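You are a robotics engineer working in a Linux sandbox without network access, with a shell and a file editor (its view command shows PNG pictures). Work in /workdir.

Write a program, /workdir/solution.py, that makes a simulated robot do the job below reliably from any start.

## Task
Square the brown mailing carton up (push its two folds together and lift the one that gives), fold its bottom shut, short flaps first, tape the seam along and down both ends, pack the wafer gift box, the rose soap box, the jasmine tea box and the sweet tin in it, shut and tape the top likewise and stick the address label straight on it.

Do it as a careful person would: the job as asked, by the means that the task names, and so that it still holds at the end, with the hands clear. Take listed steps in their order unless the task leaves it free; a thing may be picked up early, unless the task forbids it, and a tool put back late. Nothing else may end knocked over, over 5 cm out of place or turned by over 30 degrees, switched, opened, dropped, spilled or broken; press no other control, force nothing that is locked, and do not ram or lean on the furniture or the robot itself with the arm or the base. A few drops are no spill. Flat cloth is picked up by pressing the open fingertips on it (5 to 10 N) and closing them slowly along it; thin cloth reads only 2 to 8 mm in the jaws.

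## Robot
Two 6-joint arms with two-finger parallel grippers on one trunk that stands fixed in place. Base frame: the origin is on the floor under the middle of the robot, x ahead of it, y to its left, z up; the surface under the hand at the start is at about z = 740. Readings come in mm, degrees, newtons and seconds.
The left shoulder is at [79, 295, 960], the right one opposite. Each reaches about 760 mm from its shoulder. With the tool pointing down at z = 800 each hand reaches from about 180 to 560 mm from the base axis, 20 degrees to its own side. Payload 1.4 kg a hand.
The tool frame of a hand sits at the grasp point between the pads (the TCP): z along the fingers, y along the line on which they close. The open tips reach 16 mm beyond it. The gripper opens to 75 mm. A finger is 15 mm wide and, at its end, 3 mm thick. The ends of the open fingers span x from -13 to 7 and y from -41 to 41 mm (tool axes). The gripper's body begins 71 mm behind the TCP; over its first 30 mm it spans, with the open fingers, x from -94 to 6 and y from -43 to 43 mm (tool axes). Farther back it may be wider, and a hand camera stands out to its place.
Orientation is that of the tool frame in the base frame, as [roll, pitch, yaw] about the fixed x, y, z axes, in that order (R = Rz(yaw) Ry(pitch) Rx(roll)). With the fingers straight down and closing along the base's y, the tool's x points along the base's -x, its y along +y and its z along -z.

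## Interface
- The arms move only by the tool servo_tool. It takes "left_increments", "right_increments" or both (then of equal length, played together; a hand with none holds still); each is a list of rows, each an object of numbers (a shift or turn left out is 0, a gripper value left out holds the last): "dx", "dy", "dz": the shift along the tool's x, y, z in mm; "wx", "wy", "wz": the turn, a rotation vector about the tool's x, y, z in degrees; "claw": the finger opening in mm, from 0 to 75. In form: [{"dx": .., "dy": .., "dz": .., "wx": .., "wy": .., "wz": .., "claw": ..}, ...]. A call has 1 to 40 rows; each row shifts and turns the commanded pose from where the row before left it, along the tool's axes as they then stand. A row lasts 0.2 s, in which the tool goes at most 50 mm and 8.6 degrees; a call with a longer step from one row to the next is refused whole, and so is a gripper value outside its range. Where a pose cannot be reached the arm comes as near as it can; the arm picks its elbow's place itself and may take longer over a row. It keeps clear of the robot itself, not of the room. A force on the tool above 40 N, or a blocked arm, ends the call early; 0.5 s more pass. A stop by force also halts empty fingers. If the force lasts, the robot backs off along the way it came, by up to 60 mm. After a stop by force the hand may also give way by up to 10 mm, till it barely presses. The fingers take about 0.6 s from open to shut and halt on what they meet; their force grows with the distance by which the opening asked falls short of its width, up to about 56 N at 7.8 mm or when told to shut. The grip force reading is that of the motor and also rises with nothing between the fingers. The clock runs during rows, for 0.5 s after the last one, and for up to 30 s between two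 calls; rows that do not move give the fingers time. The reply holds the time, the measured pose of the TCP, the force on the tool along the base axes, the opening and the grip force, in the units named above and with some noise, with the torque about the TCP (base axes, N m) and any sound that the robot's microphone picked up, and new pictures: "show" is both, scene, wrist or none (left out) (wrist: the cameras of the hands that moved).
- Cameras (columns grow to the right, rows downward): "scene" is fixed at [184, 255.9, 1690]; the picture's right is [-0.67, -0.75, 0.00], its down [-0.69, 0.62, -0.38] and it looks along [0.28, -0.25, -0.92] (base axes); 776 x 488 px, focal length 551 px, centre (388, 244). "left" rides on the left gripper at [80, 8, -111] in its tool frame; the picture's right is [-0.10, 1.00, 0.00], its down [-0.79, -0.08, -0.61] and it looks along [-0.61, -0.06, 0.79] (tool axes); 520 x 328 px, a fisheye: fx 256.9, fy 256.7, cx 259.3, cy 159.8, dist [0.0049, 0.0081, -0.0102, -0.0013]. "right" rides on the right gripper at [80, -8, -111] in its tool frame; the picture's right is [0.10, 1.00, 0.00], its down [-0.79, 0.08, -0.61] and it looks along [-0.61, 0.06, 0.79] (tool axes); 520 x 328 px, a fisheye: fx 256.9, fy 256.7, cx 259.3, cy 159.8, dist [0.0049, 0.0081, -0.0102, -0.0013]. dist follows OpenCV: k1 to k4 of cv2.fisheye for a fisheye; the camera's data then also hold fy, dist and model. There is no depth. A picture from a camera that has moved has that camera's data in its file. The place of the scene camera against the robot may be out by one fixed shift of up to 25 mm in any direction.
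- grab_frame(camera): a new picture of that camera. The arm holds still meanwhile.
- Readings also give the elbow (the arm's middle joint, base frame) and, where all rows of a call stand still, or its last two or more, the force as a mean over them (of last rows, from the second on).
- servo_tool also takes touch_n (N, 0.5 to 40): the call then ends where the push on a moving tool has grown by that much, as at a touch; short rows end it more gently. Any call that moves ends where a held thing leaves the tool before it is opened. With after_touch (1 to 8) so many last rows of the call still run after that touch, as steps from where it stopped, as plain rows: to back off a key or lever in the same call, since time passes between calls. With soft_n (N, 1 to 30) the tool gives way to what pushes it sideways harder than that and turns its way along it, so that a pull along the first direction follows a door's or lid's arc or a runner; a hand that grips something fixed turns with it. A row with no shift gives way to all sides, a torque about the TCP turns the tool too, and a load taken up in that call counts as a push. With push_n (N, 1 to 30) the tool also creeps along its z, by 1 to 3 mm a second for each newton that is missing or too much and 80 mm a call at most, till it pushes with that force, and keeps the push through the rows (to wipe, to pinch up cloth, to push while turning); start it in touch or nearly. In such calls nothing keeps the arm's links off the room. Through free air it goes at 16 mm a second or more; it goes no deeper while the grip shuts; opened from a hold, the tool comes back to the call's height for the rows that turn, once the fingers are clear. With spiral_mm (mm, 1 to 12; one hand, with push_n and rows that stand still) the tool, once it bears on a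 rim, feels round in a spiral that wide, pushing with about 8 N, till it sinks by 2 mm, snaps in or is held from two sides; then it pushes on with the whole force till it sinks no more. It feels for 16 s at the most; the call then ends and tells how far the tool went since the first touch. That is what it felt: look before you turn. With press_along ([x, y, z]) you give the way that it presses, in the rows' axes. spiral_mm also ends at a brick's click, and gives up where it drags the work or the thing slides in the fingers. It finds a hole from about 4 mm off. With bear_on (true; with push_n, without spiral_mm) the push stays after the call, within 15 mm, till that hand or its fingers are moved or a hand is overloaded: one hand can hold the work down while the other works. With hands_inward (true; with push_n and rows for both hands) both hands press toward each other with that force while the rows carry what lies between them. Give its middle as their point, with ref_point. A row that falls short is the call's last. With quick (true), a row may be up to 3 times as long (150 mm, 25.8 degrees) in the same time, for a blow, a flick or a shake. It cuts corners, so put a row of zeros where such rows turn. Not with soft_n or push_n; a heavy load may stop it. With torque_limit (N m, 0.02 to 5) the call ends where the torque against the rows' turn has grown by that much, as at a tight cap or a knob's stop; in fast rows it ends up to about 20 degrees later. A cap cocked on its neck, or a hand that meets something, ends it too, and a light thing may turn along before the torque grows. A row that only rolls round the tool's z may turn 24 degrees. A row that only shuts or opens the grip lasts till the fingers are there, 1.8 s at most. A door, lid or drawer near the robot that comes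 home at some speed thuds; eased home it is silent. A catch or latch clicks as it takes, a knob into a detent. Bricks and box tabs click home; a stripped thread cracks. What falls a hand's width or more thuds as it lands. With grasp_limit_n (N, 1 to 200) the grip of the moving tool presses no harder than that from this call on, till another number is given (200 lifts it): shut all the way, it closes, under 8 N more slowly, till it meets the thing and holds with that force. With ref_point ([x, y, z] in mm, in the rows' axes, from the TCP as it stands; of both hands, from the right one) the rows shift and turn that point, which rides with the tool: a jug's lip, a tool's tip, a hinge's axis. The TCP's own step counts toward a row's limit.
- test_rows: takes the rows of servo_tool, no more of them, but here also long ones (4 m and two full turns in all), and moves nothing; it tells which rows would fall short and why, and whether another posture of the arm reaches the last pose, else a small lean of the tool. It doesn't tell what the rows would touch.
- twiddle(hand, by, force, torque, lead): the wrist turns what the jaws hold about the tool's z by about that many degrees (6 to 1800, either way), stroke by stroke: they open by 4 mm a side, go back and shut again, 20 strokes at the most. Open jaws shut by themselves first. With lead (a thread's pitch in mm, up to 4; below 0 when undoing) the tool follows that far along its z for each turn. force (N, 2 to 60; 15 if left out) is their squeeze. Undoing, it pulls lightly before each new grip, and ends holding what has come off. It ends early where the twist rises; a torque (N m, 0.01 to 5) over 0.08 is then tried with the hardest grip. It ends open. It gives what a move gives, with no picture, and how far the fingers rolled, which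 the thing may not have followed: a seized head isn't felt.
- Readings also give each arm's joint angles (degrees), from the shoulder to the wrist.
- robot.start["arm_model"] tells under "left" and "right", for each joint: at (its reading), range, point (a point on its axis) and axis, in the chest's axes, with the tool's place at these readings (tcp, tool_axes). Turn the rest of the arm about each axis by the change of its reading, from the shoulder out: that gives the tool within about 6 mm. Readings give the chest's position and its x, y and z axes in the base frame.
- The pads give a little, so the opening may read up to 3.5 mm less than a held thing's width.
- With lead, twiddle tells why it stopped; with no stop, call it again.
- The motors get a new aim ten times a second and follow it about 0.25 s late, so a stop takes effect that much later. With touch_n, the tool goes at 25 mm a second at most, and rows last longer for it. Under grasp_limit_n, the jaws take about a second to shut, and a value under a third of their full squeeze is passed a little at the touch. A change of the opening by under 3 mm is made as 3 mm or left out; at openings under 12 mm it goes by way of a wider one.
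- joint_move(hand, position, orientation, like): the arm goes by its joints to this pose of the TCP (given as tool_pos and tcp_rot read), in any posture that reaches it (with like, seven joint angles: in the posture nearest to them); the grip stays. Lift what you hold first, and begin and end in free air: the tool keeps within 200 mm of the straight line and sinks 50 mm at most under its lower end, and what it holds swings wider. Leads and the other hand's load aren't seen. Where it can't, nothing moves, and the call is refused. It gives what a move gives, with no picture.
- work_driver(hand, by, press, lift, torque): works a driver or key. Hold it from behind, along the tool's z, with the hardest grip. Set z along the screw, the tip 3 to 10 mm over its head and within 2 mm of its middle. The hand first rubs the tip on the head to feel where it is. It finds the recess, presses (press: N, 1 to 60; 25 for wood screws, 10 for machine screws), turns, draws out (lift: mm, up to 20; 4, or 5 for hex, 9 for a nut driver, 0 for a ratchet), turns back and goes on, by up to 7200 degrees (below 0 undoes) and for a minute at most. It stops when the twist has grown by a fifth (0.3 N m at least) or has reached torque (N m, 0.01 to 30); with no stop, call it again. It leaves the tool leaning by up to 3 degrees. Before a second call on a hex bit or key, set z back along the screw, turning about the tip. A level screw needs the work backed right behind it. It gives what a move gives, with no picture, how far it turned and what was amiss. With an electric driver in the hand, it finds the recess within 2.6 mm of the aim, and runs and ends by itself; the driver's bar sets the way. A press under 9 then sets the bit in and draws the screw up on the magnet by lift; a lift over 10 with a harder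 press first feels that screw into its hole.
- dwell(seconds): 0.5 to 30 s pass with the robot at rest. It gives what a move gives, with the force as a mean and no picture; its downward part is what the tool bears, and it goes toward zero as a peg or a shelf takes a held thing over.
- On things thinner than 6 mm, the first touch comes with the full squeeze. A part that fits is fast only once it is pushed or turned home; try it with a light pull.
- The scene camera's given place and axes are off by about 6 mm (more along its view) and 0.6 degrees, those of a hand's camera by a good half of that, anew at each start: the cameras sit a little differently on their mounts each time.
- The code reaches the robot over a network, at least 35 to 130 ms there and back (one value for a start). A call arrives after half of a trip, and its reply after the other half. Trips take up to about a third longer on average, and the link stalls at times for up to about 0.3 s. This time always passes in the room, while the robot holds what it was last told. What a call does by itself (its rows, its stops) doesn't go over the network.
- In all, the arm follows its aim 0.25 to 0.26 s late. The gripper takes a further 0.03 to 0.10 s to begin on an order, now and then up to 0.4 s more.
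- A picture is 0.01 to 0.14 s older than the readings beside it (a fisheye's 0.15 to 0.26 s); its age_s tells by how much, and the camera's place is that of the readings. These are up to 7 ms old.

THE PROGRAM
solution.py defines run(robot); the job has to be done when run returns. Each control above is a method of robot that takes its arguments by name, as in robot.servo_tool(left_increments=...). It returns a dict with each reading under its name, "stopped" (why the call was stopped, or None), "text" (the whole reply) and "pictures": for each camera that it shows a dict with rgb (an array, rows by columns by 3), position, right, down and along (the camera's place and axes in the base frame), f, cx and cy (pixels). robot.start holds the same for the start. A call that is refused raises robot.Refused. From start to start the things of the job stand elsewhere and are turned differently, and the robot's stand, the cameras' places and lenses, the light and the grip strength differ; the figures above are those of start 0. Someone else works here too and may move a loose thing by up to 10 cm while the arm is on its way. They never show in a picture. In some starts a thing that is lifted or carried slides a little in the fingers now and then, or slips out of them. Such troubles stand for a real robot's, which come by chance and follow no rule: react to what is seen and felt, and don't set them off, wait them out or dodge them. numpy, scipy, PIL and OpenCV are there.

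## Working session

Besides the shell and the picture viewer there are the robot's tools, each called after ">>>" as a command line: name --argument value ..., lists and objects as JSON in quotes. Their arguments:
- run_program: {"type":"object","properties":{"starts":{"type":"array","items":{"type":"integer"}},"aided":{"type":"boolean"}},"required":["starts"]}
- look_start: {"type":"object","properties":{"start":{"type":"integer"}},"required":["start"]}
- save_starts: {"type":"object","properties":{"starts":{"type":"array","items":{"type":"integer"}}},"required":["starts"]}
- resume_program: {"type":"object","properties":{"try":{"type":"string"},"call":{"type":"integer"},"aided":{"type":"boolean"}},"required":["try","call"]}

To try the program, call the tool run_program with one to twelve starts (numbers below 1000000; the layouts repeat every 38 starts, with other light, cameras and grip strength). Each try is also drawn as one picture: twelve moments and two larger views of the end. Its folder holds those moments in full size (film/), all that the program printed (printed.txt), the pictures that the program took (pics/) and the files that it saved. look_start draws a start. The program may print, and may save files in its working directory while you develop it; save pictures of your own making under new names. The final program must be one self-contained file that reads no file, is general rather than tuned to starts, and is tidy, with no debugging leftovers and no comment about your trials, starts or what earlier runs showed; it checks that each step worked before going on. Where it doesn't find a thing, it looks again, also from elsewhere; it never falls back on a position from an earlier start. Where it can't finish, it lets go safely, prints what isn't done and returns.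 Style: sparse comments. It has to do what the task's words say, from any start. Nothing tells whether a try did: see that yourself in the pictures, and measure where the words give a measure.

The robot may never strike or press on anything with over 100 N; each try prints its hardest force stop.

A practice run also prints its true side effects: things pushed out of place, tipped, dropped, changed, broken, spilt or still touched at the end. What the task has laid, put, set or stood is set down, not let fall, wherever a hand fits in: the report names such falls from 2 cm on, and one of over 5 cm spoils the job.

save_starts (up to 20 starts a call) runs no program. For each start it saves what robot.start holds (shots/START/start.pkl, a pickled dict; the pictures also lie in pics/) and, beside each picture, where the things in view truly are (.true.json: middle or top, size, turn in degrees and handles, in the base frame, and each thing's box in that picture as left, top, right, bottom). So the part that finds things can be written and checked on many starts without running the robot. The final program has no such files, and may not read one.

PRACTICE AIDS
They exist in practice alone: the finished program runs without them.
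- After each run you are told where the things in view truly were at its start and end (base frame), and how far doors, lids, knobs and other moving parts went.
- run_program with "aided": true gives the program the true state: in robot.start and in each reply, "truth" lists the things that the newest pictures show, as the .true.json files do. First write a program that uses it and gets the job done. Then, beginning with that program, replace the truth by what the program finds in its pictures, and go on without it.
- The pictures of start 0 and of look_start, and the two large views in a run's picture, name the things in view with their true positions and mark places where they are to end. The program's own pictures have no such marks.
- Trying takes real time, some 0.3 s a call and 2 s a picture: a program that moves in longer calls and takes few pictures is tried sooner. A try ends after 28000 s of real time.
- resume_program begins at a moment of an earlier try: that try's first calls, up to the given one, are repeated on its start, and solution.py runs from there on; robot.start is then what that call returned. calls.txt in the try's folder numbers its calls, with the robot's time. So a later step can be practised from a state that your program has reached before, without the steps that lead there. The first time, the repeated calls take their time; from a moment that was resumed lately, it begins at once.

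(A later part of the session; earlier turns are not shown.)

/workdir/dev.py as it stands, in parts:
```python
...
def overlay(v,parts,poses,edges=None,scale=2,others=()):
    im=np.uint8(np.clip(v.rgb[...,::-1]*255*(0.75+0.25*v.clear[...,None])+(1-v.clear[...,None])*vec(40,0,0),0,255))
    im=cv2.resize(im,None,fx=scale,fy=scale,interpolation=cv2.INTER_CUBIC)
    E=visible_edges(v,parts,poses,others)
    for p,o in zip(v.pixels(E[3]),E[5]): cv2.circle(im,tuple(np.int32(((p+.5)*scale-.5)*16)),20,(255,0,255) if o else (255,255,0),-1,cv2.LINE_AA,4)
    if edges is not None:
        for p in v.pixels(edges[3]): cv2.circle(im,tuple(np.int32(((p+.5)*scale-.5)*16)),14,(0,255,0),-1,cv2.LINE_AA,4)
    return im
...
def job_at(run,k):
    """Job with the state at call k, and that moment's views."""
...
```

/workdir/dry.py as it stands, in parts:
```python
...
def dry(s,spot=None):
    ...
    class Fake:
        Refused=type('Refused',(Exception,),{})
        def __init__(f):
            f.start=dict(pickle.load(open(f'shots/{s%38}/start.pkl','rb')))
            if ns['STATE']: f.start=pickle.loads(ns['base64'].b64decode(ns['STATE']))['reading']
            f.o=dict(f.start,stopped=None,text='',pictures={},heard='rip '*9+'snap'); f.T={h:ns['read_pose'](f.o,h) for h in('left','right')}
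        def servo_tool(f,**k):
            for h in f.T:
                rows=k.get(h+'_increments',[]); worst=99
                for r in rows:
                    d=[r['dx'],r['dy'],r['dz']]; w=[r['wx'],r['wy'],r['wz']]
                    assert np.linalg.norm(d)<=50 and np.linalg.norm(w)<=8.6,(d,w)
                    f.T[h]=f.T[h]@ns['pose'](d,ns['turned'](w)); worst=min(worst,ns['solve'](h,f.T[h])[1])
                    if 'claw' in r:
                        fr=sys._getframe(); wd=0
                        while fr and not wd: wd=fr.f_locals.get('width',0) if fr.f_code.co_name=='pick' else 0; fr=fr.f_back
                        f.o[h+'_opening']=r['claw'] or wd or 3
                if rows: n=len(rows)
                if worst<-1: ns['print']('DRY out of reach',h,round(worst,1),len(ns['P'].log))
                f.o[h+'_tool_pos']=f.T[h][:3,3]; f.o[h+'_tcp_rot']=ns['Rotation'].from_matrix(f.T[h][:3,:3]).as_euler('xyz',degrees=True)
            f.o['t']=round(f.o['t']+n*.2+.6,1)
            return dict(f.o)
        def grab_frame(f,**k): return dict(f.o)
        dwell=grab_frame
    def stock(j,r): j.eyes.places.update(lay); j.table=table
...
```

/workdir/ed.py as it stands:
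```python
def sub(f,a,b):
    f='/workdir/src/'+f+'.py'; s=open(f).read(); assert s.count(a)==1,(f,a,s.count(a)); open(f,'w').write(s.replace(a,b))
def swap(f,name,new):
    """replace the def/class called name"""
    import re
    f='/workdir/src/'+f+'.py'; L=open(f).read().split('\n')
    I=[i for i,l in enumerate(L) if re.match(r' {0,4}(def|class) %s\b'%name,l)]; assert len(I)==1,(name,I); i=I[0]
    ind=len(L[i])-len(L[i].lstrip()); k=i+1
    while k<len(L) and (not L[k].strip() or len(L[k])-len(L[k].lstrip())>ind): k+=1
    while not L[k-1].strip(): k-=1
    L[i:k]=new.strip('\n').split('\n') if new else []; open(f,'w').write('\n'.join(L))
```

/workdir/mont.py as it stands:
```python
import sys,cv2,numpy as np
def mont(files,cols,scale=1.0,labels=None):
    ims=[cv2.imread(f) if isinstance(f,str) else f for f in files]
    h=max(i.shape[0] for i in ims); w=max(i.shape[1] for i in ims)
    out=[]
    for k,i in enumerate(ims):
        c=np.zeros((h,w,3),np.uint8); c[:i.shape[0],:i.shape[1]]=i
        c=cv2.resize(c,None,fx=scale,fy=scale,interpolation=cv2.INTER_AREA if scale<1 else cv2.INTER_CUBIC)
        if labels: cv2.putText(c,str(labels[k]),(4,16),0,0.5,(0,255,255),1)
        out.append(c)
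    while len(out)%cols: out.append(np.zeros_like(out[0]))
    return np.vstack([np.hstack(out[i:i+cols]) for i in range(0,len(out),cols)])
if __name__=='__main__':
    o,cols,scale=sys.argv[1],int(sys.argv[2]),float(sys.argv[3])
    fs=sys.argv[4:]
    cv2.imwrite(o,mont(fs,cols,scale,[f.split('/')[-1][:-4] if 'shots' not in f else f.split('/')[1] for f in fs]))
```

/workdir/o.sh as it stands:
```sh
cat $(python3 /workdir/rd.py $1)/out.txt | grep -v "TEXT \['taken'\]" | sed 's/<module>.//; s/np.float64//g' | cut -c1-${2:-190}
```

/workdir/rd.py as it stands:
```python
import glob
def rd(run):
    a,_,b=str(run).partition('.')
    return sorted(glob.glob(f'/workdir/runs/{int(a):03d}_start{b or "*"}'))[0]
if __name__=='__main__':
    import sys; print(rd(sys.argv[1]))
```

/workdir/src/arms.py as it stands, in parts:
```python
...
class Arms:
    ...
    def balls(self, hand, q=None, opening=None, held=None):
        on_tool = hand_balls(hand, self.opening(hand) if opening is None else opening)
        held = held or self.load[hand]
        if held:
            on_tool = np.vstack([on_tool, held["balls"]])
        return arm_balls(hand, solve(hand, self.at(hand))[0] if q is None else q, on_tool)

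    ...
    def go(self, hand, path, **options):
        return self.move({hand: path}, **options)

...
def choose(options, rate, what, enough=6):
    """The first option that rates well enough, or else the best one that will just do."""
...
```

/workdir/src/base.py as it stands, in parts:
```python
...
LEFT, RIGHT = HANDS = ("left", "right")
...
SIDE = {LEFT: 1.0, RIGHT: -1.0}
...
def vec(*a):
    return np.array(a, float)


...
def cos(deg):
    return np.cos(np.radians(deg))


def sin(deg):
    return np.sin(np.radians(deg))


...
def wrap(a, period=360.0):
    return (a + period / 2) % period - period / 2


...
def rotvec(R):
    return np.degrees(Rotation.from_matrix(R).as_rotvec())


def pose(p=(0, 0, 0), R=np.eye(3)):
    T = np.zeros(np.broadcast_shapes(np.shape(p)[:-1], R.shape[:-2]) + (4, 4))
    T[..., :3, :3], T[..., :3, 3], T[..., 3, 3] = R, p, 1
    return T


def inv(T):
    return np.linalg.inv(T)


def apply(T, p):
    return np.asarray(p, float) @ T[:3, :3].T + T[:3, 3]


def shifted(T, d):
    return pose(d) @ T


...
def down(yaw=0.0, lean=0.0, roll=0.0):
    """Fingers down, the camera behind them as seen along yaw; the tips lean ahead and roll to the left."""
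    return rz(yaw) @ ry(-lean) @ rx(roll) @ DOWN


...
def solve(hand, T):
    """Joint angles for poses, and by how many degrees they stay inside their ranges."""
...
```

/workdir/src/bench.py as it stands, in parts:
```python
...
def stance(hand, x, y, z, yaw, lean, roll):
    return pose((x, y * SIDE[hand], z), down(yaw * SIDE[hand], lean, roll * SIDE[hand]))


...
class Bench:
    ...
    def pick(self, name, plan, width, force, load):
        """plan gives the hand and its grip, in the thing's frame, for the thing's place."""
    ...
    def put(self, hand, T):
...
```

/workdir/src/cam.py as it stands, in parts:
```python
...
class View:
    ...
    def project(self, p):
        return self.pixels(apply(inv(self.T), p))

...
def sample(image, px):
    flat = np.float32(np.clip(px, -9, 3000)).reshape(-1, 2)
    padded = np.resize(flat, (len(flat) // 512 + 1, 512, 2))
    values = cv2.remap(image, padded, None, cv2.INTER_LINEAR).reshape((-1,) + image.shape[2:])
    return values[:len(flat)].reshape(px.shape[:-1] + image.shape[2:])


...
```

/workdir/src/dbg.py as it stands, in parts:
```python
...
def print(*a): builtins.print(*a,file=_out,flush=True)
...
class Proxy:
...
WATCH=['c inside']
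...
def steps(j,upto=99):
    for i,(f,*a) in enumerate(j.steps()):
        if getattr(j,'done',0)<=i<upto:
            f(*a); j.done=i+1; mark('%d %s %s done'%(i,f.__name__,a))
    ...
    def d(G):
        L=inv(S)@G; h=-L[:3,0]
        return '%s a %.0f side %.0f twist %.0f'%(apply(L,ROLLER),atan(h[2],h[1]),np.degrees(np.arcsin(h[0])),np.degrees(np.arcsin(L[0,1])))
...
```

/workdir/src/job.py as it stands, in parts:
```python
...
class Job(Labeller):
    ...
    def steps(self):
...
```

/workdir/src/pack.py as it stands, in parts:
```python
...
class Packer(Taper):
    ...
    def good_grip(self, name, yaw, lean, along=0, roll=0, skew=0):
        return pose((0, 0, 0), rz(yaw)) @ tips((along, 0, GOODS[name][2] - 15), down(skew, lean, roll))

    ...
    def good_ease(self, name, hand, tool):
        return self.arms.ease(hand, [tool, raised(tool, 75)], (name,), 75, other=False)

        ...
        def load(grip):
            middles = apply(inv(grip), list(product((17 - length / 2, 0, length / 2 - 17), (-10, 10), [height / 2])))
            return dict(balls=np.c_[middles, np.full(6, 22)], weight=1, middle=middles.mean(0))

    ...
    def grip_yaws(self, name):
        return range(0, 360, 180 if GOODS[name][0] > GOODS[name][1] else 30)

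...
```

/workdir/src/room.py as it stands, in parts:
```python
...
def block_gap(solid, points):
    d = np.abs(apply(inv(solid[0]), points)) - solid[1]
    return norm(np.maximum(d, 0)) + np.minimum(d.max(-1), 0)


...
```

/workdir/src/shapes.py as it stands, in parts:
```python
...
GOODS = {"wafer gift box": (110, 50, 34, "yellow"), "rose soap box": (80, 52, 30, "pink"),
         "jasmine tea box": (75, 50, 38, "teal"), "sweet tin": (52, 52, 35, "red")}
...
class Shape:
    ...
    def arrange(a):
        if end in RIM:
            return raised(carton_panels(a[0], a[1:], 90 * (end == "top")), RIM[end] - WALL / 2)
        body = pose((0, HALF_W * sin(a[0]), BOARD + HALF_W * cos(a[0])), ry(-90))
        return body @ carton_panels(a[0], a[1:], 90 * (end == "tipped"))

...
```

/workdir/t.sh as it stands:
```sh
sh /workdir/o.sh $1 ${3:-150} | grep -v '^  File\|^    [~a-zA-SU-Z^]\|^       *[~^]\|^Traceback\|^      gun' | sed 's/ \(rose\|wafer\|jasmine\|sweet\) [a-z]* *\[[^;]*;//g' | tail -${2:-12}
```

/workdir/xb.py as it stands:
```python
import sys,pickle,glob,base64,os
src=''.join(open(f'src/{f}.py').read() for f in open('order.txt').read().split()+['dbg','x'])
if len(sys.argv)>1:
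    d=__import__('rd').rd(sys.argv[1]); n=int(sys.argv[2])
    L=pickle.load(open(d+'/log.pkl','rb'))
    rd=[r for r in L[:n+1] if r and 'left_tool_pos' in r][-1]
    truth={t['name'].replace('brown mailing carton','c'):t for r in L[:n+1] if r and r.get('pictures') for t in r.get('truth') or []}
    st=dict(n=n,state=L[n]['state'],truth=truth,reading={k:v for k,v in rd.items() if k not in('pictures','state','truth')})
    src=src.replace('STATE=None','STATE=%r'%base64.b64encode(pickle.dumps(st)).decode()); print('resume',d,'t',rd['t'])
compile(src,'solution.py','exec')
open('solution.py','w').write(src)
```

View /workdir/v/a.png

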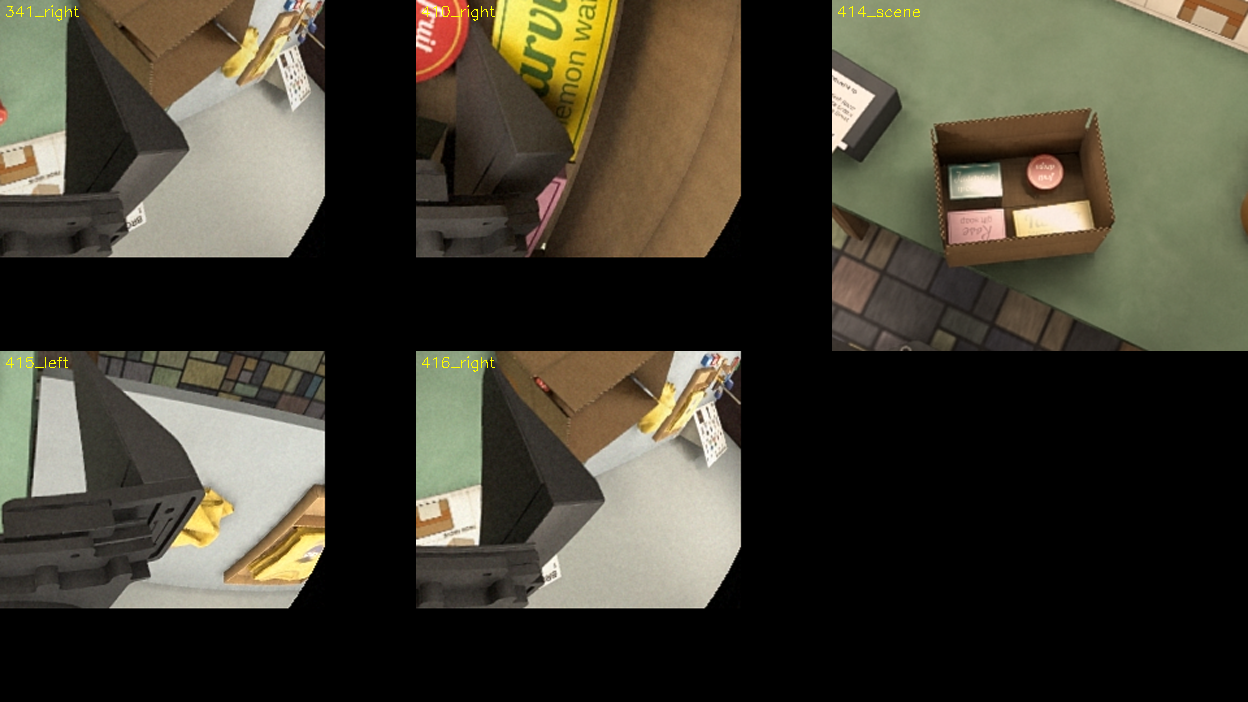

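```bash
cd /workdir; for s in 5 6 18 27 29 32; do sh o.sh 58.$s 90 | grep -B1 "fold_long \['bottom'\] done" | head -1; done; sh t.sh 58.27 400 150 | grep -v '^    T' | sed -n '/=== 16/,$p' | head -42; echo; sh t.sh 58.32 22 150 | grep -v '^    T' | head -14
```

```text
    T bbf=90 btf=1 bw=90 fbf=90 lbf=90 ltf=1 lw=89 rbf=90 rw=89 wafer gi [289 255 757] -16
    T bbf=90 btf=0 bw=90 fbf=90 lbf=90 ltf=0 lw=89 rbf=90 rw=89 wafer gi [629 241 757] 99.
    T bbf=90 btf=1 bw=90 fbf=90 lbf=90 ltf=1 lw=89 rbf=90 rw=89 wafer gi [659 250 757] -12
    T bbf=90 btf=0 bw=91 fbf=90 lbf=90 ltf=1 lw=88 rbf=90 rw=88 wafer gi [608 229 757] 62.
    T bbf=90 bw=91 fbf=90 ftf=4 lbf=90 ltf=1 lw=88 rbf=90 rw=88 wafer gi [689 221 757] -36
    T bbf=90 btf=1 bw=88 fbf=90 lbf=90 ltf=1 lw=91 rbf=90 rw=91 wafer gi [616 277 757] -63
=== 16 pack ['jasmine tea box'] done at call 360
#361 park/travel r t 635.5 [ 286 -431  980] e [ -4 -11  -5] F [ 0.3  0.9 -1.2] op 75.0
   carton [(1034, 0.88, 137)]
   chose reach into the carton 8.2 8 (1, 0.0s)
   sweet tin [(88, 1.0, 98)]
#365 pick/travel r t 640.0 [ 628 -269  854] e [-3 -1  4] F [-2.1 -0.1 -0.9] op 75.0
   sweet tin [(11, 0.19, 13), (11, 0.19, 14), (4, 0.02, 11), (4, 0.02, 8), (0, 0.0, 8), (1, 0.0, 1), (0, 0.0, 7)]
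#368 look/travel l t 641.2 [295 412 985] e [ 5 -8  0] F [0.9 0.3 0.3] op 75.0
#369 look/travel r t 645.2 [ 286 -430  979] e [ -4 -10  -6] F [ 1.7 -1.   0.4] op 75.0
   sweet tin [(87, 1.0, 99)]
#373 pick/travel r t 649.5 [ 628 -268  857] e [-4  1  7] F [-2.6 -0.5 -0.3] op 75.0
   sweet tin [(10, 0.16, 11), (9, 0.13, 14), (4, 0.03, 17), (9, 0.13, 14), (0, 0.0, 6), (0, 0.0, 6), (2, 0.01, 7)]
#376 look/travel l t 650.7 [295 412 985] e [ 5 -8  0] F [1.4 0.5 0.6] op 75.0
#377 look/travel r t 654.7 [ 285 -432  980] e [ -5 -12  -5] F [2.2 0.2 0.7] op 75.0
   sweet tin [(87, 0.99, 95)]
#381 pick/travel r t 658.9 [ 627 -270  855] e [-5 -1  4] F [-7.  -2.5 -0.6] op 75.0
   sweet tin [(9, 0.13, 12), (9, 0.13, 14), (0, 0.0, 18), (4, 0.02, 21), (4, 0.01, 0), (0, 0.0, 7), (0, 0.0, 6)]
#384 look/travel l t 660.2 [295 412 985] e [ 5 -8  0] F [1.  0.6 0.5] op 75.0
#385 look/travel r t 664.2 [ 287 -431  980] e [ -3 -11  -5] F [ 1.4 -0.9  1. ] op 75.0
   sweet tin [(87, 1.0, 99)]
#389 pick/travel r t 668.4 [ 625 -267  856] e [-7  1  5] F [-1.9 -1.2 -0.6] op 75.0
   sweet tin [(9, 0.13, 8), (2, 0.01, 17), (3, 0.0, 0), (4, 0.03, 4), (0, 0.0, 6), (0, 0.0, 6), (0, 0.0, 6)]
#392 look/travel l t 669.6 [295 412 985] e [ 5 -8  0] F [1.  0.5 0.4] op 75.0
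#393 look/travel r t 673.6 [ 284 -431  979] e [ -6 -11  -6] F [0.  0.9 0.2] op 75.0
   sweet tin [(87, 1.0, 100)]
#397 pick/travel r t 677.9 [ 628 -268  851] e [-4  0  1] F [6.8 0.8 0. ] op 75.0
   sweet tin [(11, 0.19, 12), (11, 0.19, 14), (1, 0.0, 11), (2, 0.01, 12), (3, 0.0, 0), (0, 0.0, 6), (0, 0.0, 5)]
#400 look/travel l t 679.1 [295 412 985] e [ 5 -8  0] F [1.1 0.6 0.4] op 75.0
#401 look/travel r t 683.1 [ 285 -432  980] e [ -5 -12  -5] F [1.6 0.  0.4] op 75.0
   sweet tin [(88, 1.0, 95)]
#405 pick/travel r t 687.4 [ 625 -269  854] e [-7  0  3] F [-2.7 -0.9  0.7] op 75.0
   sweet tin [(11, 0.19, 11), (9, 0.13, 12), (3, 0.01, 1), (3, 0.0, 0), (1, 0.0, 13), (0, 0.0, 7), (0, 0.0, 6)]
#408 look/travel l t 688.7 [295 412 985] e [ 5 -8  0] F [1.1 0.5 0.4] op 75.0
#409 look/travel r t 692.7 [ 286 -431  980] e [ -4 -11  -5] F [ 1.1 -1.1 -0.4] op 75.0
   sweet tin [(88, 1.0, 95)]
<run_path>.Trouble: the sweet tin cannot be gripped

=== end at call 412 (no readings)

#252 pick/travel l t 483.6 [601  24 850] e [-1 -2  7] F [ 7.4 -4.6  0.2] op 74.5
   rose soap box [(62, 0.81, 70)]
   chose fetch the rose soap box 3.9 ((0 -10 -12) 30 left 0) (215, 0.1s)
   chose set the rose soap box down 8.8 T(305,-245,740,-59) (2212, 1.3s)
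#255 take_good/pick l t 486.4 [598  24 814] e [-4 -4  5] F [-6.7  3.5 -0.3] op 74.5
#256 pick/settle l t 487.8 [600  23 774] e [-2 -4  7] F [ 0.8 -0.1  0.7] op 74.5
#257 pick/settle l t 488.9 [597  26 767] e [-2 -3  4] F [ 3.  -2.2  1.8] op 74.5
#258 pick/settle l t 489.9 [597  26 767] e [-3 -2  1] F [0.5 0.  0.6] op 74.5
#259 pick/grip l t 491.9 [598  26 772] e [-2 -2  5] F [-0.8 -0.1  0.6] op 56.4
#260 take_good/pick l t 493.4 [601  25 826] e [-1 -2 -1] F [ 8.  -3.4 -1.9] op 53.1
#261 put/travel l t 499.4 [ 299 -241  843] e [-1 -4 15] F [ 1.3 -3.  -1.4] op 53.1
#262 put/settle l t 500.9 [ 298 -241  788] e [-2 -4 12] F [ 0.3 -0.4 -0.4] op 53.1
#263 put/settle l t 501.9 [ 297 -244  787] e [ 2 -7 18] F [ 1.5 -0.8  3.3] op 52.9
#264 put/settle l t 502.9 [ 296 -243  787] e [  5 -10  22] F [0.4 0.1 3.5] op 52.9
```

```bash
cd /workdir; cat > src/x.py <<'E'
def main(j):
    WATCH.extend(GOODS); steps(j,1); a=j.arms
    y=j.eyes.places['flat carton'][1,3]; force=35 if y>20 else 22 if y<-120 else 200
    print('FORCE',force)
    def probe(h,T0,d,n=30):
        via=stance(h,400,T0[1,3]*SIDE[h],1000,0,0,0)
        Ts=[a.sent[h],via,T0]+[shifted(T0,vec(*d)*i) for i in range(1,n+1)]
        st=inv(np.array(Ts[:-1]))@np.array(Ts[1:]); V=np.hstack([st[:,:3,3],rotvec(st[:,:3,:3])]).tolist()
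        r=P.r.test_rows(**{h+'_increments':[dict(zip(("dx","dy","dz","wx","wy","wz"),v)) for v in V]})
        import re
        m=re.search(r'rows? (\d+)',r['text']); k=int(m.group(1)) if m else 0
        b=a.balls(h,solve(h,Ts[k])[0]); g=block_gap(j.room.solids['robot'][0],b[0])-b[1]; i=g.argmin()
        print('probe',np.int_(T0[:3,3]),d,'->',k,np.int_(Ts[k][:3,3]),'spare %d gap %d ball %d'%(solve(h,Ts[k])[1],g[i],i),np.int_(b[0][i]),r['text'][:170].replace('\n',' ') if force==200 else '')
    for yy in (120,300):
        for z,lean in ((770,0),(800,0),(770,20),(770,40),(760,60)):
            probe(LEFT,pose((370,yy,z),down(0,lean)),(-6,0,0))
    probe(LEFT,pose((260,120,900),down(0,0)),(0,0,-5))
    probe(LEFT,pose((120,30,1000),down(-70,0)),(0,0,-5))
    probe(LEFT,pose((120,640,780),down(80,0)),(0,-6,0))
    for name in GOODS:
        try:
            def plan(T):
                lean,hand,yaw=choose(product((10,30,42,50),HANDS,j.grip_yaws(name)),lambda o:j.good_ease(name,o[1],T@j.good_grip(name,o[2],o[0])),'x',2)
                return hand,j.good_grip(name,yaw,lean)
            h,g=j.pick(name,plan,GOODS[name][1],force,lambda g:dict(balls=np.zeros((1,4)),weight=1,middle=(0,0,0)))
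            a.go(h,a.aim[h],rest=4)
            j.put(h,a.load[h]['taken'])
        except Trouble as e: print(name,e)
E
python3 xb.py
```

```text
(no output)
```

>>> run_program --starts '[13,8,9]' --aided true

```text
start 13: the program ran to its end; ended at 11 s after 5 calls; force stops 0; side effects: none; picture: runs/059_start13/film.png
truly, at the start (base frame, mm): wafer gift box middle [586.0, 162.0, 757.0], turned -172.0 degrees; brown mailing carton inside top [325.0, -46.0, 818.0], turned -109.0 degrees; rose soap box middle [567.0, -90.0, 755.0], turned 81.0 degrees; jasmine tea box middle [594.0, 47.0, 759.0], turned 83.0 degrees; sweet tin middle [542.0, -308.0, 757.0], turned 81.0 degrees; address label middle [302.0, 248.0, 815.0], turned -79.0 degrees; label feeder middle [328.0, 253.0, 777.0], turned -79.0 degrees; brown mailing carton left bottom flap middle [296.0, -5.0, 748.0], turned to 0.0 degrees (shut 90.0, open 0.0); brown mailing carton left wall middle [377.0, -32.0, 748.0], turned to 2.0 degrees (shut 90.0, open 0.0); brown mailing carton front bottom flap middle [283.0, -32.0, 742.0], turned to 0.0 degrees (shut 90.0, open 0.0); brown mailing carton back wall middle [319.0, -203.0, 751.0], turned to 178.0 degrees (shut 90.0, open 0.0); brown mailing carton back bottom flap middle [235.0, -174.0, 751.0], turned to 0.0 degrees (shut 90.0, open 0.0); brown mailing carton left top flap middle [457.0, -59.0, 748.0], turned to 0.0 degrees (shut 90.0, open 0.0); brown mailing carton back top flap middle [403.0, -231.0, 751.0], turned to 0.0 degrees (shut 90.0, open 0.0); brown mailing carton front top flap middle [451.0, -89.0, 742.0], turned to 0.0 degrees (shut 90.0, open 0.0); red tape gun middle [385.0, -443.0, 769.0], turned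 11.0 degrees
truly, at the end (base frame, mm): brown mailing carton middle [367.0, -61.0, 742.0], turned -109.0 degrees; wafer gift box middle [586.0, 162.0, 757.0], turned -172.0 degrees; brown mailing carton inside top [325.0, -46.0, 818.0], turned -109.0 degrees; rose soap box middle [567.0, -90.0, 755.0], turned 81.0 degrees; jasmine tea box middle [594.0, 47.0, 759.0], turned 83.0 degrees; sweet tin middle [542.0, -308.0, 757.0], turned 81.0 degrees; address label middle [302.0, 248.0, 815.0], turned -79.0 degrees; red tape gun middle [385.0, -443.0, 769.0], turned 11.0 degrees; label feeder middle [328.0, 253.0, 777.0], turned -79.0 degrees; brown mailing carton right wall middle [309.0, -231.0, 744.0], turned to 2.0 degrees (shut 90.0, open 0.0); brown mailing carton right top flap middle [390.0, -258.0, 744.0], turned to -0.0 degrees (shut 90.0, open 0.0); brown mailing carton back wall middle [319.0, -203.0, 751.0], turned to 178.0 degrees (shut 90.0, open 0.0); brown mailing carton back top flap middle [403.0, -231.0, 751.0], turned to 0.0 degrees (shut 90.0, open 0.0); brown mailing carton right bottom flap middle [229.0, -204.0, 744.0], turned to -0.0 degrees (shut 90.0, open 0.0); brown mailing carton back bottom flap middle [235.0, -174.0, 751.0], turned to 0.0 degrees (shut 90.0, open 0.0); yellow t-shirt middle [598.0, 632.0, 762.0], its own corners (two of the hem, then the upper outer ends) [[547.0, 611.0, 743.0], [603.0, 638.0, 742.0], [628.0, 569.0, 741.0], [560.0, 749.0, 741.0]], the middle of its top edge [645.0, 665.0, 742.0], 22% lying open
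truly, parts that move: brown mailing carton left bottom flap turns from 90 (shut) to 0 (open) degrees: 0 at the start, 0 to 0 on the way, 0 at the end; brown mailing carton left wall turns from 90 (shut) to 0 (open) degrees: 2 at the start, 2 to 2 on the way, 2 at the end; brown mailing carton front bottom flap turns from 90 (shut) to 0 (open) degrees: 0 at the start, 0 to 0 on the way, 0 at the end; brown mailing carton back wall turns from 90 (shut) to 0 (open) degrees: 178 at the start, 178 to 178 on the way, 178 at the end; brown mailing carton back bottom flap turns from 90 (shut) to 0 (open) degrees: 0 at the start, 0 to 0 on the way, 0 at the end; brown mailing carton left top flap turns from 90 (shut) to 0 (open) degrees: 0 at the start, 0 to 0 on the way, 0 at the end; brown mailing carton back top flap turns from 90 (shut) to 0 (open) degrees: 0 at the start, 0 to 0 on the way, 0 at the end; brown mailing carton front top flap turns from 90 (shut) to 0 (open) degrees: 0 at the start, 0 to 0 on the way, 0 at the end

start 8: the program ran to its end; ended at 12 s after 5 calls; force stops 0; side effects: none; picture: runs/059_start8/film.png
truly, at the start (base frame, mm): wafer gift box middle [562.0, 222.0, 757.0], turned 35.0 degrees; brown mailing carton inside top [303.0, 75.0, 818.0], turned -102.0 degrees; rose soap box middle [528.0, -236.0, 755.0], turned -178.0 degrees; jasmine tea box middle [536.0, -5.0, 759.0], turned -138.0 degrees; sweet tin middle [594.0, -145.0, 757.0], turned 17.0 degrees; address label middle [372.0, 271.0, 815.0], turned -82.0 degrees; label feeder middle [398.0, 275.0, 777.0], turned -82.0 degrees; red tape gun middle [347.0, -395.0, 769.0], turned -12.0 degrees; brown mailing carton left wall middle [353.0, 95.0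, 748.0], turned to 2.0 degrees (shut 90.0, open 0.0); brown mailing carton left bottom flap middle [270.0, 113.0, 748.0], turned to 0.0 degrees (shut 90.0, open 0.0); brown mailing carton left top flap middle [436.0, 77.0, 748.0], turned to 0.0 degrees (shut 90.0, open 0.0); brown mailing carton front bottom flap middle [259.0, 84.0, 742.0], turned to 0.0 degrees (shut 90.0, open 0.0); brown mailing carton front top flap middle [433.0, 47.0, 742.0], turned to 0.0 degrees (shut 90.0, open 0.0); brown mailing carton back wall middle [315.0, -81.0, 751.0], turned to 178.0 degrees (shut 90.0, open 0.0); brown mailing carton back bottom flap middle [228.0, -62.0, 751.0], turned to 0.0 degrees (shut 90.0, open 0.0); brown mailing carton back top flap middle [401.0, -100.0, 751.0], turned to 0.0 degrees (shut 90.0, open 0.0)
truly, at the end (base frame, mm): wafer gift box middle [562.0, 222.0, 757.0], turned 35.0 degrees; brown mailing carton inside top [303.0, 75.0, 818.0], turned -102.0 degrees; rose soap box middle [528.0, -236.0, 755.0], turned -178.0 degrees; jasmine tea box middle [536.0, -5.0, 759.0], turned -138.0 degrees; sweet tin middle [594.0, -145.0, 757.0], turned 17.0 degrees; address label middle [372.0, 271.0, 815.0], turned -82.0 degrees; red tape gun middle [347.0, -395.0, 769.0], turned -12.0 degrees; label feeder middle [398.0, 275.0, 777.0], turned -82.0 degrees; brown mailing carton left bottom flap middle [270.0, 113.0, 748.0], turned to 0.0 degrees (shut 90.0, open 0.0); brown mailing carton right top flap middle [391.0, -128.0, 744.0], turned to -0.0 degrees (shut 90.0, open 0.0); brown mailing carton right wall middle [308.0, -110.0, 744.0], turned to 2.0 degrees (shut 90.0, open 0.0); brown mailing carton left wall middle [353.0, 95.0, 748.0], turned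 to 2.0 degrees (shut 90.0, open 0.0); brown mailing carton front bottom flap middle [259.0, 84.0, 742.0], turned to 0.0 degrees (shut 90.0, open 0.0); brown mailing carton right bottom flap middle [225.0, -92.0, 744.0], turned to -0.0 degrees (shut 90.0, open 0.0); brown mailing carton back top flap middle [401.0, -100.0, 751.0], turned to 0.0 degrees (shut 90.0, open 0.0); brown mailing carton back wall middle [315.0, -81.0, 751.0], turned to 178.0 degrees (shut 90.0, open 0.0)
truly, parts that move: brown mailing carton left wall turns from 90 (shut) to 0 (open) degrees: 2 at the start, 2 to 2 on the way, 2 at the end; brown mailing carton left bottom flap turns from 90 (shut) to 0 (open) degrees: 0 at the start, 0 to 0 on the way, 0 at the end; brown mailing carton left top flap turns from 90 (shut) to 0 (open) degrees: 0 at the start, 0 to 0 on the way, 0 at the end; brown mailing carton front bottom flap turns from 90 (shut) to 0 (open) degrees: 0 at the start, 0 to 0 on the way, 0 at the end; brown mailing carton front top flap turns from 90 (shut) to 0 (open) degrees: 0 at the start, 0 to 0 on the way, 0 at the end; brown mailing carton back wall turns from 90 (shut) to 0 (open) degrees: 178 at the start, 178 to 178 on the way, 178 at the end; brown mailing carton back bottom flap turns from 90 (shut) to 0 (open) degrees: 0 at the start, 0 to 0 on the way, 0 at the end; brown mailing carton back top flap turns from 90 (shut) to 0 (open) degrees: 0 at the start, 0 to 0 on the way, 0 at the end

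start 9: the program ran to its end; ended at 12 s after 5 calls; force stops 0; side effects: none; picture: runs/059_start9/film.png
truly, at the start (base frame, mm): wafer gift box middle [592.0, 66.0, 757.0], turned 60.0 degrees; brown mailing carton inside top [350.0, -167.0, 818.0], turned -104.0 degrees; rose soap box middle [573.0, -224.0, 755.0], turned 109.0 degrees; jasmine tea box middle [608.0, -101.0, 759.0], turned -169.0 degrees; sweet tin middle [551.0, -351.0, 757.0], turned 140.0 degrees; address label middle [421.0, 175.0, 815.0], turned -76.0 degrees; brown mailing carton back wall middle [357.0, -323.0, 751.0], turned to 178.0 degrees (shut 90.0, open 0.0); brown mailing carton back bottom flap middle [271.0, -302.0, 751.0], turned to 0.0 degrees (shut 90.0, open 0.0); brown mailing carton front bottom flap middle [307.0, -156.0, 742.0], turned to 0.0 degrees (shut 90.0, open 0.0); brown mailing carton back top flap middle [443.0, -344.0, 751.0], turned to 0.0 degrees (shut 90.0, open 0.0); brown mailing carton left wall middle [400.0, -148.0, 748.0], turned to 2.0 degrees (shut 90.0, open 0.0); brown mailing carton left bottom flap middle [318.0, -128.0, 748.0], turned to 0.0 degrees (shut 90.0, open 0.0); brown mailing carton front top flap middle [479.0, -199.0, 742.0], turned to 0.0 degrees (shut 90.0, open 0.0); brown mailing carton left top flap middle [483.0, -169.0, 748.0], turned to 0.0 degrees (shut 90.0, open 0.0); label feeder middle [447.0, 182.0, 777.0], turned -76.0 degrees; red tape gun middle [367.0, -520.0, 769.0], turned -2.0 degrees
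truly, at the end (base frame, mm): brown mailing carton middle [393.0, -178.0, 742.0], turned -104.0 degrees; wafer gift box middle [592.0, 66.0, 757.0], turned 60.0 degrees; brown mailing carton inside top [350.0, -167.0, 818.0], turned -104.0 degrees; rose soap box middle [573.0, -224.0, 755.0], turned 109.0 degrees; jasmine tea box middle [608.0, -101.0, 759.0], turned -169.0 degrees; sweet tin middle [551.0, -351.0, 757.0], turned 140.0 degrees; address label middle [421.0, 175.0, 815.0], turned -76.0 degrees; brown mailing carton right bottom flap middle [267.0, -332.0, 744.0], turned to -0.0 degrees (shut 90.0, open 0.0); brown mailing carton back wall middle [357.0, -323.0, 751.0], turned to 178.0 degrees (shut 90.0, open 0.0); red tape gun middle [367.0, -520.0, 769.0], turned -2.0 degrees; brown mailing carton back bottom flap middle [271.0, -302.0, 751.0], turned to 0.0 degrees (shut 90.0, open 0.0); brown mailing carton back top flap middle [443.0, -344.0, 751.0], turned to 0.0 degrees (shut 90.0, open 0.0); label feeder middle [447.0, 182.0, 777.0], turned -76.0 degrees; brown mailing carton front bottom flap middle [307.0, -156.0, 742.0], turned to 0.0 degrees (shut 90.0, open 0.0); brown mailing carton left wall middle [400.0, -148.0, 748.0], turned to 2.0 degrees (shut 90.0, open 0.0); brown mailing carton left bottom flap middle [318.0, -128.0, 748.0], turned to 0.0 degrees (shut 90.0, open 0.0)
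truly, parts that move: brown mailing carton back wall turns from 90 (shut) to 0 (open) degrees: 178 at the start, 178 to 178 on the way, 178 at the end; brown mailing carton back bottom flap turns from 90 (shut) to 0 (open) degrees: 0 at the start, 0 to 0 on the way, 0 at the end; brown mailing carton front bottom flap turns from 90 (shut) to 0 (open) degrees: 0 at the start, 0 to 0 on the way, 0 at the end; brown mailing carton back top flap turns from 90 (shut) to 0 (open) degrees: 0 at the start, 0 to 0 on the way, 0 at the end; brown mailing carton left wall turns from 90 (shut) to 0 (open) degrees: 2 at the start, 2 to 2 on the way, 2 at the end; brown mailing carton left bottom flap turns from 90 (shut) to 0 (open) degrees: 0 at the start, 0 to 0 on the way, 0 at the end; brown mailing carton front top flap turns from 90 (shut) to 0 (open) degrees: 0 at the start, 0 to 0 on the way, 0 at the end; brown mailing carton left top flap turns from 90 (shut) to 0 (open) degrees: 0 at the start, 0 to 0 on the way, 0 at the end
```

```bash
cd /workdir; sh o.sh 59.13 300 | tail -12; tail -3 runs/059_start13/calls.txt | cut -c1-900
```

```text
  File "solution.py", line 1901, in steps
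    for i,(f,*a) in enumerate(j.steps()):
                    ~~~~~~~~~^^^^^^^^^^^
  File "solution.py", line 1806, in steps
    yield self.turn, heading(self.packing_spot()) + 180
                             ~~~~~~~~~~~~~~~~~^^
  File "solution.py", line 1156, in packing_spot
    x, y = self.spot[:2, 3]
           ~~~~~~~~~^^^^^^^
TypeError: 'NoneType' object is not subscriptable

=== end at call 5 (no readings)
3 8.0 s servo_tool
4 11.0 s servo_tool
5 11.2 s grab_frame
```

```bash
cd /workdir; python3 - <<'E'
from ed import *
sub('dbg',"        if getattr(j,'done',0)<=i<upto:","        if i>=upto: break\n        if getattr(j,'done',0)<=i:")
s=open('dry.py').read().replace("dwell=grab_frame","dwell=test_rows=grab_frame"); open('dry.py','w').write(s)
E
python3 xb.py; python3 dry.py 13 | tail -22 | cut -c1-120
```

```text
probe [370 120 770] (-6, 0, 0) -> 0 [290 420 986] spare 0 gap 76 ball 33 [  90  319 1023] 
probe [370 120 760] (-6, 0, 0) -> 0 [290 420 986] spare 0 gap 76 ball 33 [  90  319 1023] 
probe [370 300 770] (-6, 0, 0) -> 0 [290 420 986] spare 0 gap 76 ball 33 [  90  319 1023] 
probe [370 300 800] (-6, 0, 0) -> 0 [290 420 986] spare 0 gap 76 ball 33 [  90  319 1023] 
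probe [370 300 770] (-6, 0, 0) -> 0 [290 420 986] spare 0 gap 76 ball 33 [  90  319 1023] 
probe [370 300 770] (-6, 0, 0) -> 0 [290 420 986] spare 0 gap 76 ball 33 [  90  319 1023] 
probe [370 300 760] (-6, 0, 0) -> 0 [290 420 986] spare 0 gap 76 ball 33 [  90  319 1023] 
probe [260 120 900] (0, 0, -5) -> 0 [290 420 986] spare 0 gap 76 ball 33 [  90  319 1023] 
probe [ 120   30 1000] (0, 0, -5) -> 0 [290 420 986] spare 0 gap 76 ball 33 [  90  319 1023] 
probe [120 640 780] (0, -6, 0) -> 0 [290 420 986] spare 0 gap 76 ball 33 [  90  319 1023] 
   chose x 9.2 (30 left 180) (6, 0.0s)
   chose x 9.2 (30 left 180) (6, 0.0s)
   chose x 7.2 (30 right 0) (7, 0.0s)
   chose x 7.2 (30 right 0) (7, 0.0s)
   chose x -4.6 (50 right 0) (16, 0.0s)
      ease right -5: spare -5 at 1 [ 24  75  23  49  49 -46]; rose soap box -6 at [ 0 24]; other 999
jasmine tea box no room or reach to x
   chose x 10.0 (10 right 0) (13, 0.0s)
   chose x 10.0 (10 right 0) (13, 0.0s)
=== end at call 40
spot None
['#40 dry/put r t 58.2 [ 543 -313  854] e [1 0 3] F [ 0.2 -0.1 -0.2] op 75.0']
```

>>> run_program --starts '[13]' --aided true

```text
start 13: the program ran to its end; ended at 113 s after 95 calls; force stops 0; side effects: pc tea broken; picture: runs/060_start13/film.png
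truly, at the start (base frame, mm): wafer gift box middle [586.0, 162.0, 757.0], turned -172.0 degrees; brown mailing carton inside top [325.0, -46.0, 818.0], turned -109.0 degrees; rose soap box middle [567.0, -90.0, 755.0], turned 81.0 degrees; jasmine tea box middle [594.0, 47.0, 759.0], turned 83.0 degrees; sweet tin middle [542.0, -308.0, 757.0], turned 81.0 degrees; address label middle [302.0, 248.0, 815.0], turned -79.0 degrees; label feeder middle [328.0, 253.0, 777.0], turned -79.0 degrees; brown mailing carton left bottom flap middle [296.0, -5.0, 748.0], turned to 0.0 degrees (shut 90.0, open 0.0); brown mailing carton left wall middle [377.0, -32.0, 748.0], turned to 2.0 degrees (shut 90.0, open 0.0); brown mailing carton front bottom flap middle [283.0, -32.0, 742.0], turned to 0.0 degrees (shut 90.0, open 0.0); brown mailing carton back wall middle [319.0, -203.0, 751.0], turned to 178.0 degrees (shut 90.0, open 0.0); brown mailing carton back bottom flap middle [235.0, -174.0, 751.0], turned to 0.0 degrees (shut 90.0, open 0.0); brown mailing carton left top flap middle [457.0, -59.0, 748.0], turned to 0.0 degrees (shut 90.0, open 0.0); brown mailing carton back top flap middle [403.0, -231.0, 751.0], turned to 0.0 degrees (shut 90.0, open 0.0); brown mailing carton front top flap middle [451.0, -89.0, 742.0], turned to 0.0 degrees (shut 90.0, open 0.0); red tape gun middle [385.0, -443.0, 769.0], turned 11.0 degrees
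truly, at the end (base frame, mm): brown mailing carton middle [367.0, -61.0, 742.0], turned -109.0 degrees; wafer gift box middle [584.0, 161.0, 757.0], turned -173.0 degrees; brown mailing carton inside top [325.0, -46.0, 818.0], turned -109.0 degrees; rose soap box middle [564.0, -90.0, 755.0], turned 81.0 degrees; jasmine tea box middle [601.0, 48.0, 759.0], turned 81.0 degrees; sweet tin middle [539.0, -309.0, 757.0], turned 81.0 degrees; address label middle [302.0, 248.0, 815.0], turned -79.0 degrees; brown mailing carton back top flap middle [403.0, -231.0, 751.0], turned to 0.0 degrees (shut 90.0, open 0.0); red tape gun middle [385.0, -443.0, 769.0], turned 11.0 degrees; carton leaflet middle [763.0, -180.0, 873.0], turned -89.0 degrees; brown mailing carton front top flap middle [451.0, -89.0, 742.0], turned to 0.0 degrees (shut 90.0, open 0.0); brown mailing carton back wall middle [319.0, -203.0, 751.0], turned to 178.0 degrees (shut 90.0, open 0.0); label feeder middle [328.0, 253.0, 777.0], turned -79.0 degrees; brown mailing carton left top flap middle [457.0, -59.0, 748.0], turned to 0.0 degrees (shut 90.0, open 0.0); brown mailing carton left wall middle [377.0, -32.0, 748.0], turned to 2.0 degrees (shut 90.0, open 0.0); brown mailing carton back bottom flap middle [235.0, -174.0, 751.0], turned to 0.0 degrees (shut 90.0, open 0.0)
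truly, parts that move: brown mailing carton left bottom flap turns from 90 (shut) to 0 (open) degrees: 0 at the start, 0 to 0 on the way, 0 at the end; brown mailing carton left wall turns from 90 (shut) to 0 (open) degrees: 2 at the start, 2 to 2 on the way, 2 at the end; brown mailing carton front bottom flap turns from 90 (shut) to 0 (open) degrees: 0 at the start, 0 to 0 on the way, 0 at the end; brown mailing carton back wall turns from 90 (shut) to 0 (open) degrees: 178 at the start, 178 to 178 on the way, 178 at the end; brown mailing carton back bottom flap turns from 90 (shut) to 0 (open) degrees: 0 at the start, 0 to 0 on the way, 0 at the end; brown mailing carton left top flap turns from 90 (shut) to 0 (open) degrees: 0 at the start, 0 to 0 on the way, 0 at the end; brown mailing carton back top flap turns from 90 (shut) to 0 (open) degrees: 0 at the start, 0 to 0 on the way, 0 at the end; brown mailing carton front top flap turns from 90 (shut) to 0 (open) degrees: 0 at the start, 0 to 0 on the way, 0 at the end
```

```bash
cd /workdir; sh o.sh 60.13 260 | grep 'probe\|grip\|TEXT\|Trouble'
```

```text
probe [370 120 770] (-6, 0, 0) -> 1 [ 400  120 1000] spare -5 gap 65 ball 33 [ 114  274 1012] left hand would fall short: row 1 (row 1: joint 4 at its end (1 is at the shoulder); short by 19.0 mm and 1.0 degrees; another posture of the arm reaches the last pos
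probe [370 120 800] (-6, 0, 0) -> 1 [ 400  120 1000] spare -5 gap 65 ball 33 [ 114  274 1012] left hand would fall short: row 1 (row 1: joint 4 at its end (1 is at the shoulder); short by 19.0 mm and 1.0 degrees; another posture of the arm reaches the last pos
probe [370 120 770] (-6, 0, 0) -> 1 [ 400  120 1000] spare -5 gap 65 ball 33 [ 114  274 1012] left hand would fall short: row 1, 14, 15, 16, 17, 18, 19, 20, 21, 22, 23, 24, 25, 26, 27, 28, 29, 30, 31, 32 (row 1: joint 4 at its end (1 is at the shoulder); short
probe [370 120 770] (-6, 0, 0) -> 1 [ 400  120 1000] spare -5 gap 65 ball 33 [ 114  274 1012] left hand would fall short: row 1, 11, 12, 13, 14, 15, 16, 17, 18, 19, 20, 21, 22, 23, 24, 25, 26, 27, 28, 29, 30, 31, 32 (row 1: joint 4 at its end (1 is at the shou
probe [370 120 760] (-6, 0, 0) -> 1 [ 400  120 1000] spare -5 gap 65 ball 33 [ 114  274 1012] left hand would fall short: row 1, 14, 15, 16, 17, 18, 19, 20, 21, 22, 23, 24, 25, 26, 27, 28, 29, 30, 31, 32 (row 1: joint 4 at its end (1 is at the shoulder); short
probe [370 300 770] (-6, 0, 0) -> 30 [202 300 770] spare 19 gap -21 ball 24 [114 308 893] left hand would fall short: row 30, 31, 32 (row 30: the arm would meet the robot's body; short by 5.0 mm and 0.0 degrees; no clear posture reaches the last pose from here
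probe [370 300 800] (-6, 0, 0) -> 29 [208 300 800] spare 23 gap 9 ball 24 [120 308 923] left hand would fall short: row 29, 30, 31, 32 (row 29: the arm would meet the robot's body; short by 9.0 mm and 0.0 degrees; no clear posture reaches the last pose from 
probe [370 300 770] (-6, 0, 0) -> 14 [298 300 770] spare 21 gap -23 ball 24 [173 308 855] left hand would fall short: row 14, 15, 16, 17, 18, 19, 20, 21, 22, 23, 24, 25, 26, 27, 28, 29, 30, 31, 32 (row 14: the arm would meet the robot's body; short by 4.0 mm a
probe [370 300 770] (-6, 0, 0) -> 11 [316 300 770] spare 6 gap -27 ball 24 [169 308 807] left hand would fall short: row 11, 12, 13, 14, 15, 16, 17, 18, 19, 20, 21, 22, 23, 24, 25, 26, 27, 28, 29, 30, 31, 32 (row 11: the arm would meet the robot's body; short
probe [370 300 760] (-6, 0, 0) -> 3 [364 300 760] spare -4 gap -18 ball 27 [177 300 918] left hand would fall short: row 3, 4, 5, 6, 7, 8, 9, 10, 11, 12, 13, 14, 15, 16, 17, 18, 19, 20, 21, 22, 23, 24, 25, 26, 27, 28, 29, 30, 31, 32 (row 3: joint 4 at its end
probe [260 120 900] (0, 0, -5) -> 1 [ 400  120 1000] spare -5 gap 65 ball 33 [ 114  274 1012] left hand would fall short: row 1 (row 1: joint 4 at its end (1 is at the shoulder); short by 19.0 mm and 1.0 degrees; another posture of the arm reaches the last pos
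probe [ 120   30 1000] (0, 0, -5) -> 1 [ 400   30 1000] spare -16 gap 52 ball 33 [119 258 999] left hand would fall short: row 1, 2, 28, 29, 30, 31, 32 (row 1: joint 4 at its end (1 is at the shoulder); short by 64.0 mm and 3.0 degrees; no clear posture reache
probe [120 640 780] (0, -6, 0) -> 1 [ 400  640 1000] spare -37 gap 50 ball 33 [115 349 997] left hand would fall short: row 1, 2 (row 1: joint 4 at its end (1 is at the shoulder); short by 217.0 mm and 17.0 degrees; another posture of the arm reaches the last 
#12 pick/grip l t 33.9 [581 153 785] e [ 2 -4 17] F [ 0.9 -0.6  1.5] op 48.4
#19 put/grip l t 42.2 [580 154 785] e [ 1 -4 18] F [-0.4  0.2  1. ] op 75.1
#28 pick/grip r t 54.7 [565 -97 768] e [-2  8  4] F [1.4 0.5 0.6] op 51.3
#34 put/grip r t 62.1 [564 -98 768] e [-3  7  1] F [-2.9 -0.8  0.6] op 75.1
#42 pick/grip r t 70.5 [591  36 780] e [-2  7 11] F [-1.8 -0.6  0.9] op 43.2
  TEXT ['heard: crack']
#43 pick/grip r t 71.5 [591  36 780] e [-2  7 11] F [0.1 0.1 1.3] op 75.1
#52 pick/grip r t 80.5 [594  35 781] e [ 0 10 17] F [2.1 0.7 2.1] op 42.0
#53 pick/grip r t 81.5 [594  36 781] e [ 0 10 17] F [-0.1 -0.2  1.9] op 75.1
#62 pick/grip r t 90.4 [598  36 782] e [ 2 10 19] F [3.1 1.9 2.1] op 41.2
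#63 pick/grip r t 91.4 [597  35 781] e [ 1 10 19] F [-2.8 -0.7  1.6] op 75.1
#74 pick/grip r t 102.8 [ 540 -310  773] e [-2  5  2] F [-0.5  0.   0.7] op 50.5
#81 put/grip r t 111.4 [ 538 -309  773] e [-3  4  4] F [ 0.9 -0.2  0.2] op 75.1
```

```bash
cd /workdir
cat > /tmp/e.py <<'E'
from dev import *
j,V=job_at('58.27',365)
n='sweet tin'; s=j.eyes.shapes[n]
ims=[overlay(V['right'],s.parts,j.eyes.places[n]@s.arrange(s.angles),scale=1.5)]
cv2.imwrite('v/a.png',ims[0])
E
python3 - < /tmp/e.py
```

```text
(no output)
```

View /workdir/v/a.png

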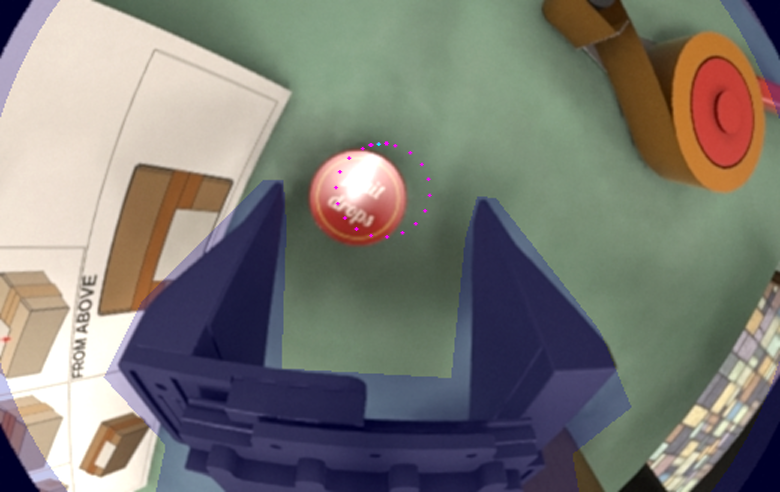

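```bash
cd /workdir; cat > /tmp/e.py <<'E'
from dev import *
j,V=job_at('58.27',365); v=V['right']
for a in range(0,360,45): print(np.round(v.hsv[int(131+26*sin(a)),int(238+26*cos(a))]*(1,100,100)),end=' ')
print()
import re
for run in ('58.27','58.18','58.32','57.1','60.13','58.5'):
    T=open(rd(run)+'/out.txt').read()
    print(run,[(m[0][:4],m[1],m[2]) for m in re.findall(r'^   (wafer gift box|rose soap box|jasmine tea box|sweet tin|gun) \[\((\d+), ([\d.]+)',T,re.M) if float(m[2])<.7])
    j,V=job_at(run,4)
    for n in('rose soap box','wafer gift box'):
      for c,v in V.items():
        P=apply(j.eyes.places[n],list(product(range(-30,31,5),range(-18,19,4),[30]))); px=v.project(P); ok=sample(v.clear,px)>.9
        if ok.sum()>50: h=sample(v.hsv,np.round(px[ok])); h[:,0]=wrap(h[:,0]); print('  ',n[:4],c[0],np.int_(np.median(h,0)*(1,100,100)),end='')
    print()
E
python3 - < /tmp/e.py
```

```text
[13. 39. 87.] [11. 66. 67.] [13. 75. 58.] [13. 69. 64.] [14. 46. 82.] [15. 29. 99.] [ 26.  16. 104.] [ 19.  21. 104.] 
58.27 [('gun', '138', '0.68'), ('gun', '136', '0.67'), ('wafe', '21', '0.0'), ('swee', '11', '0.19'), ('swee', '10', '0.16'), ('swee', '9', '0.13'), ('swee', '9', '0.13'), ('swee', '11', '0.19'), ('swee', '11', '0.19')]Traceback (most recent call last):
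  File "<stdin>", line 12, in <module>
KeyError: 'rose soap box'
```

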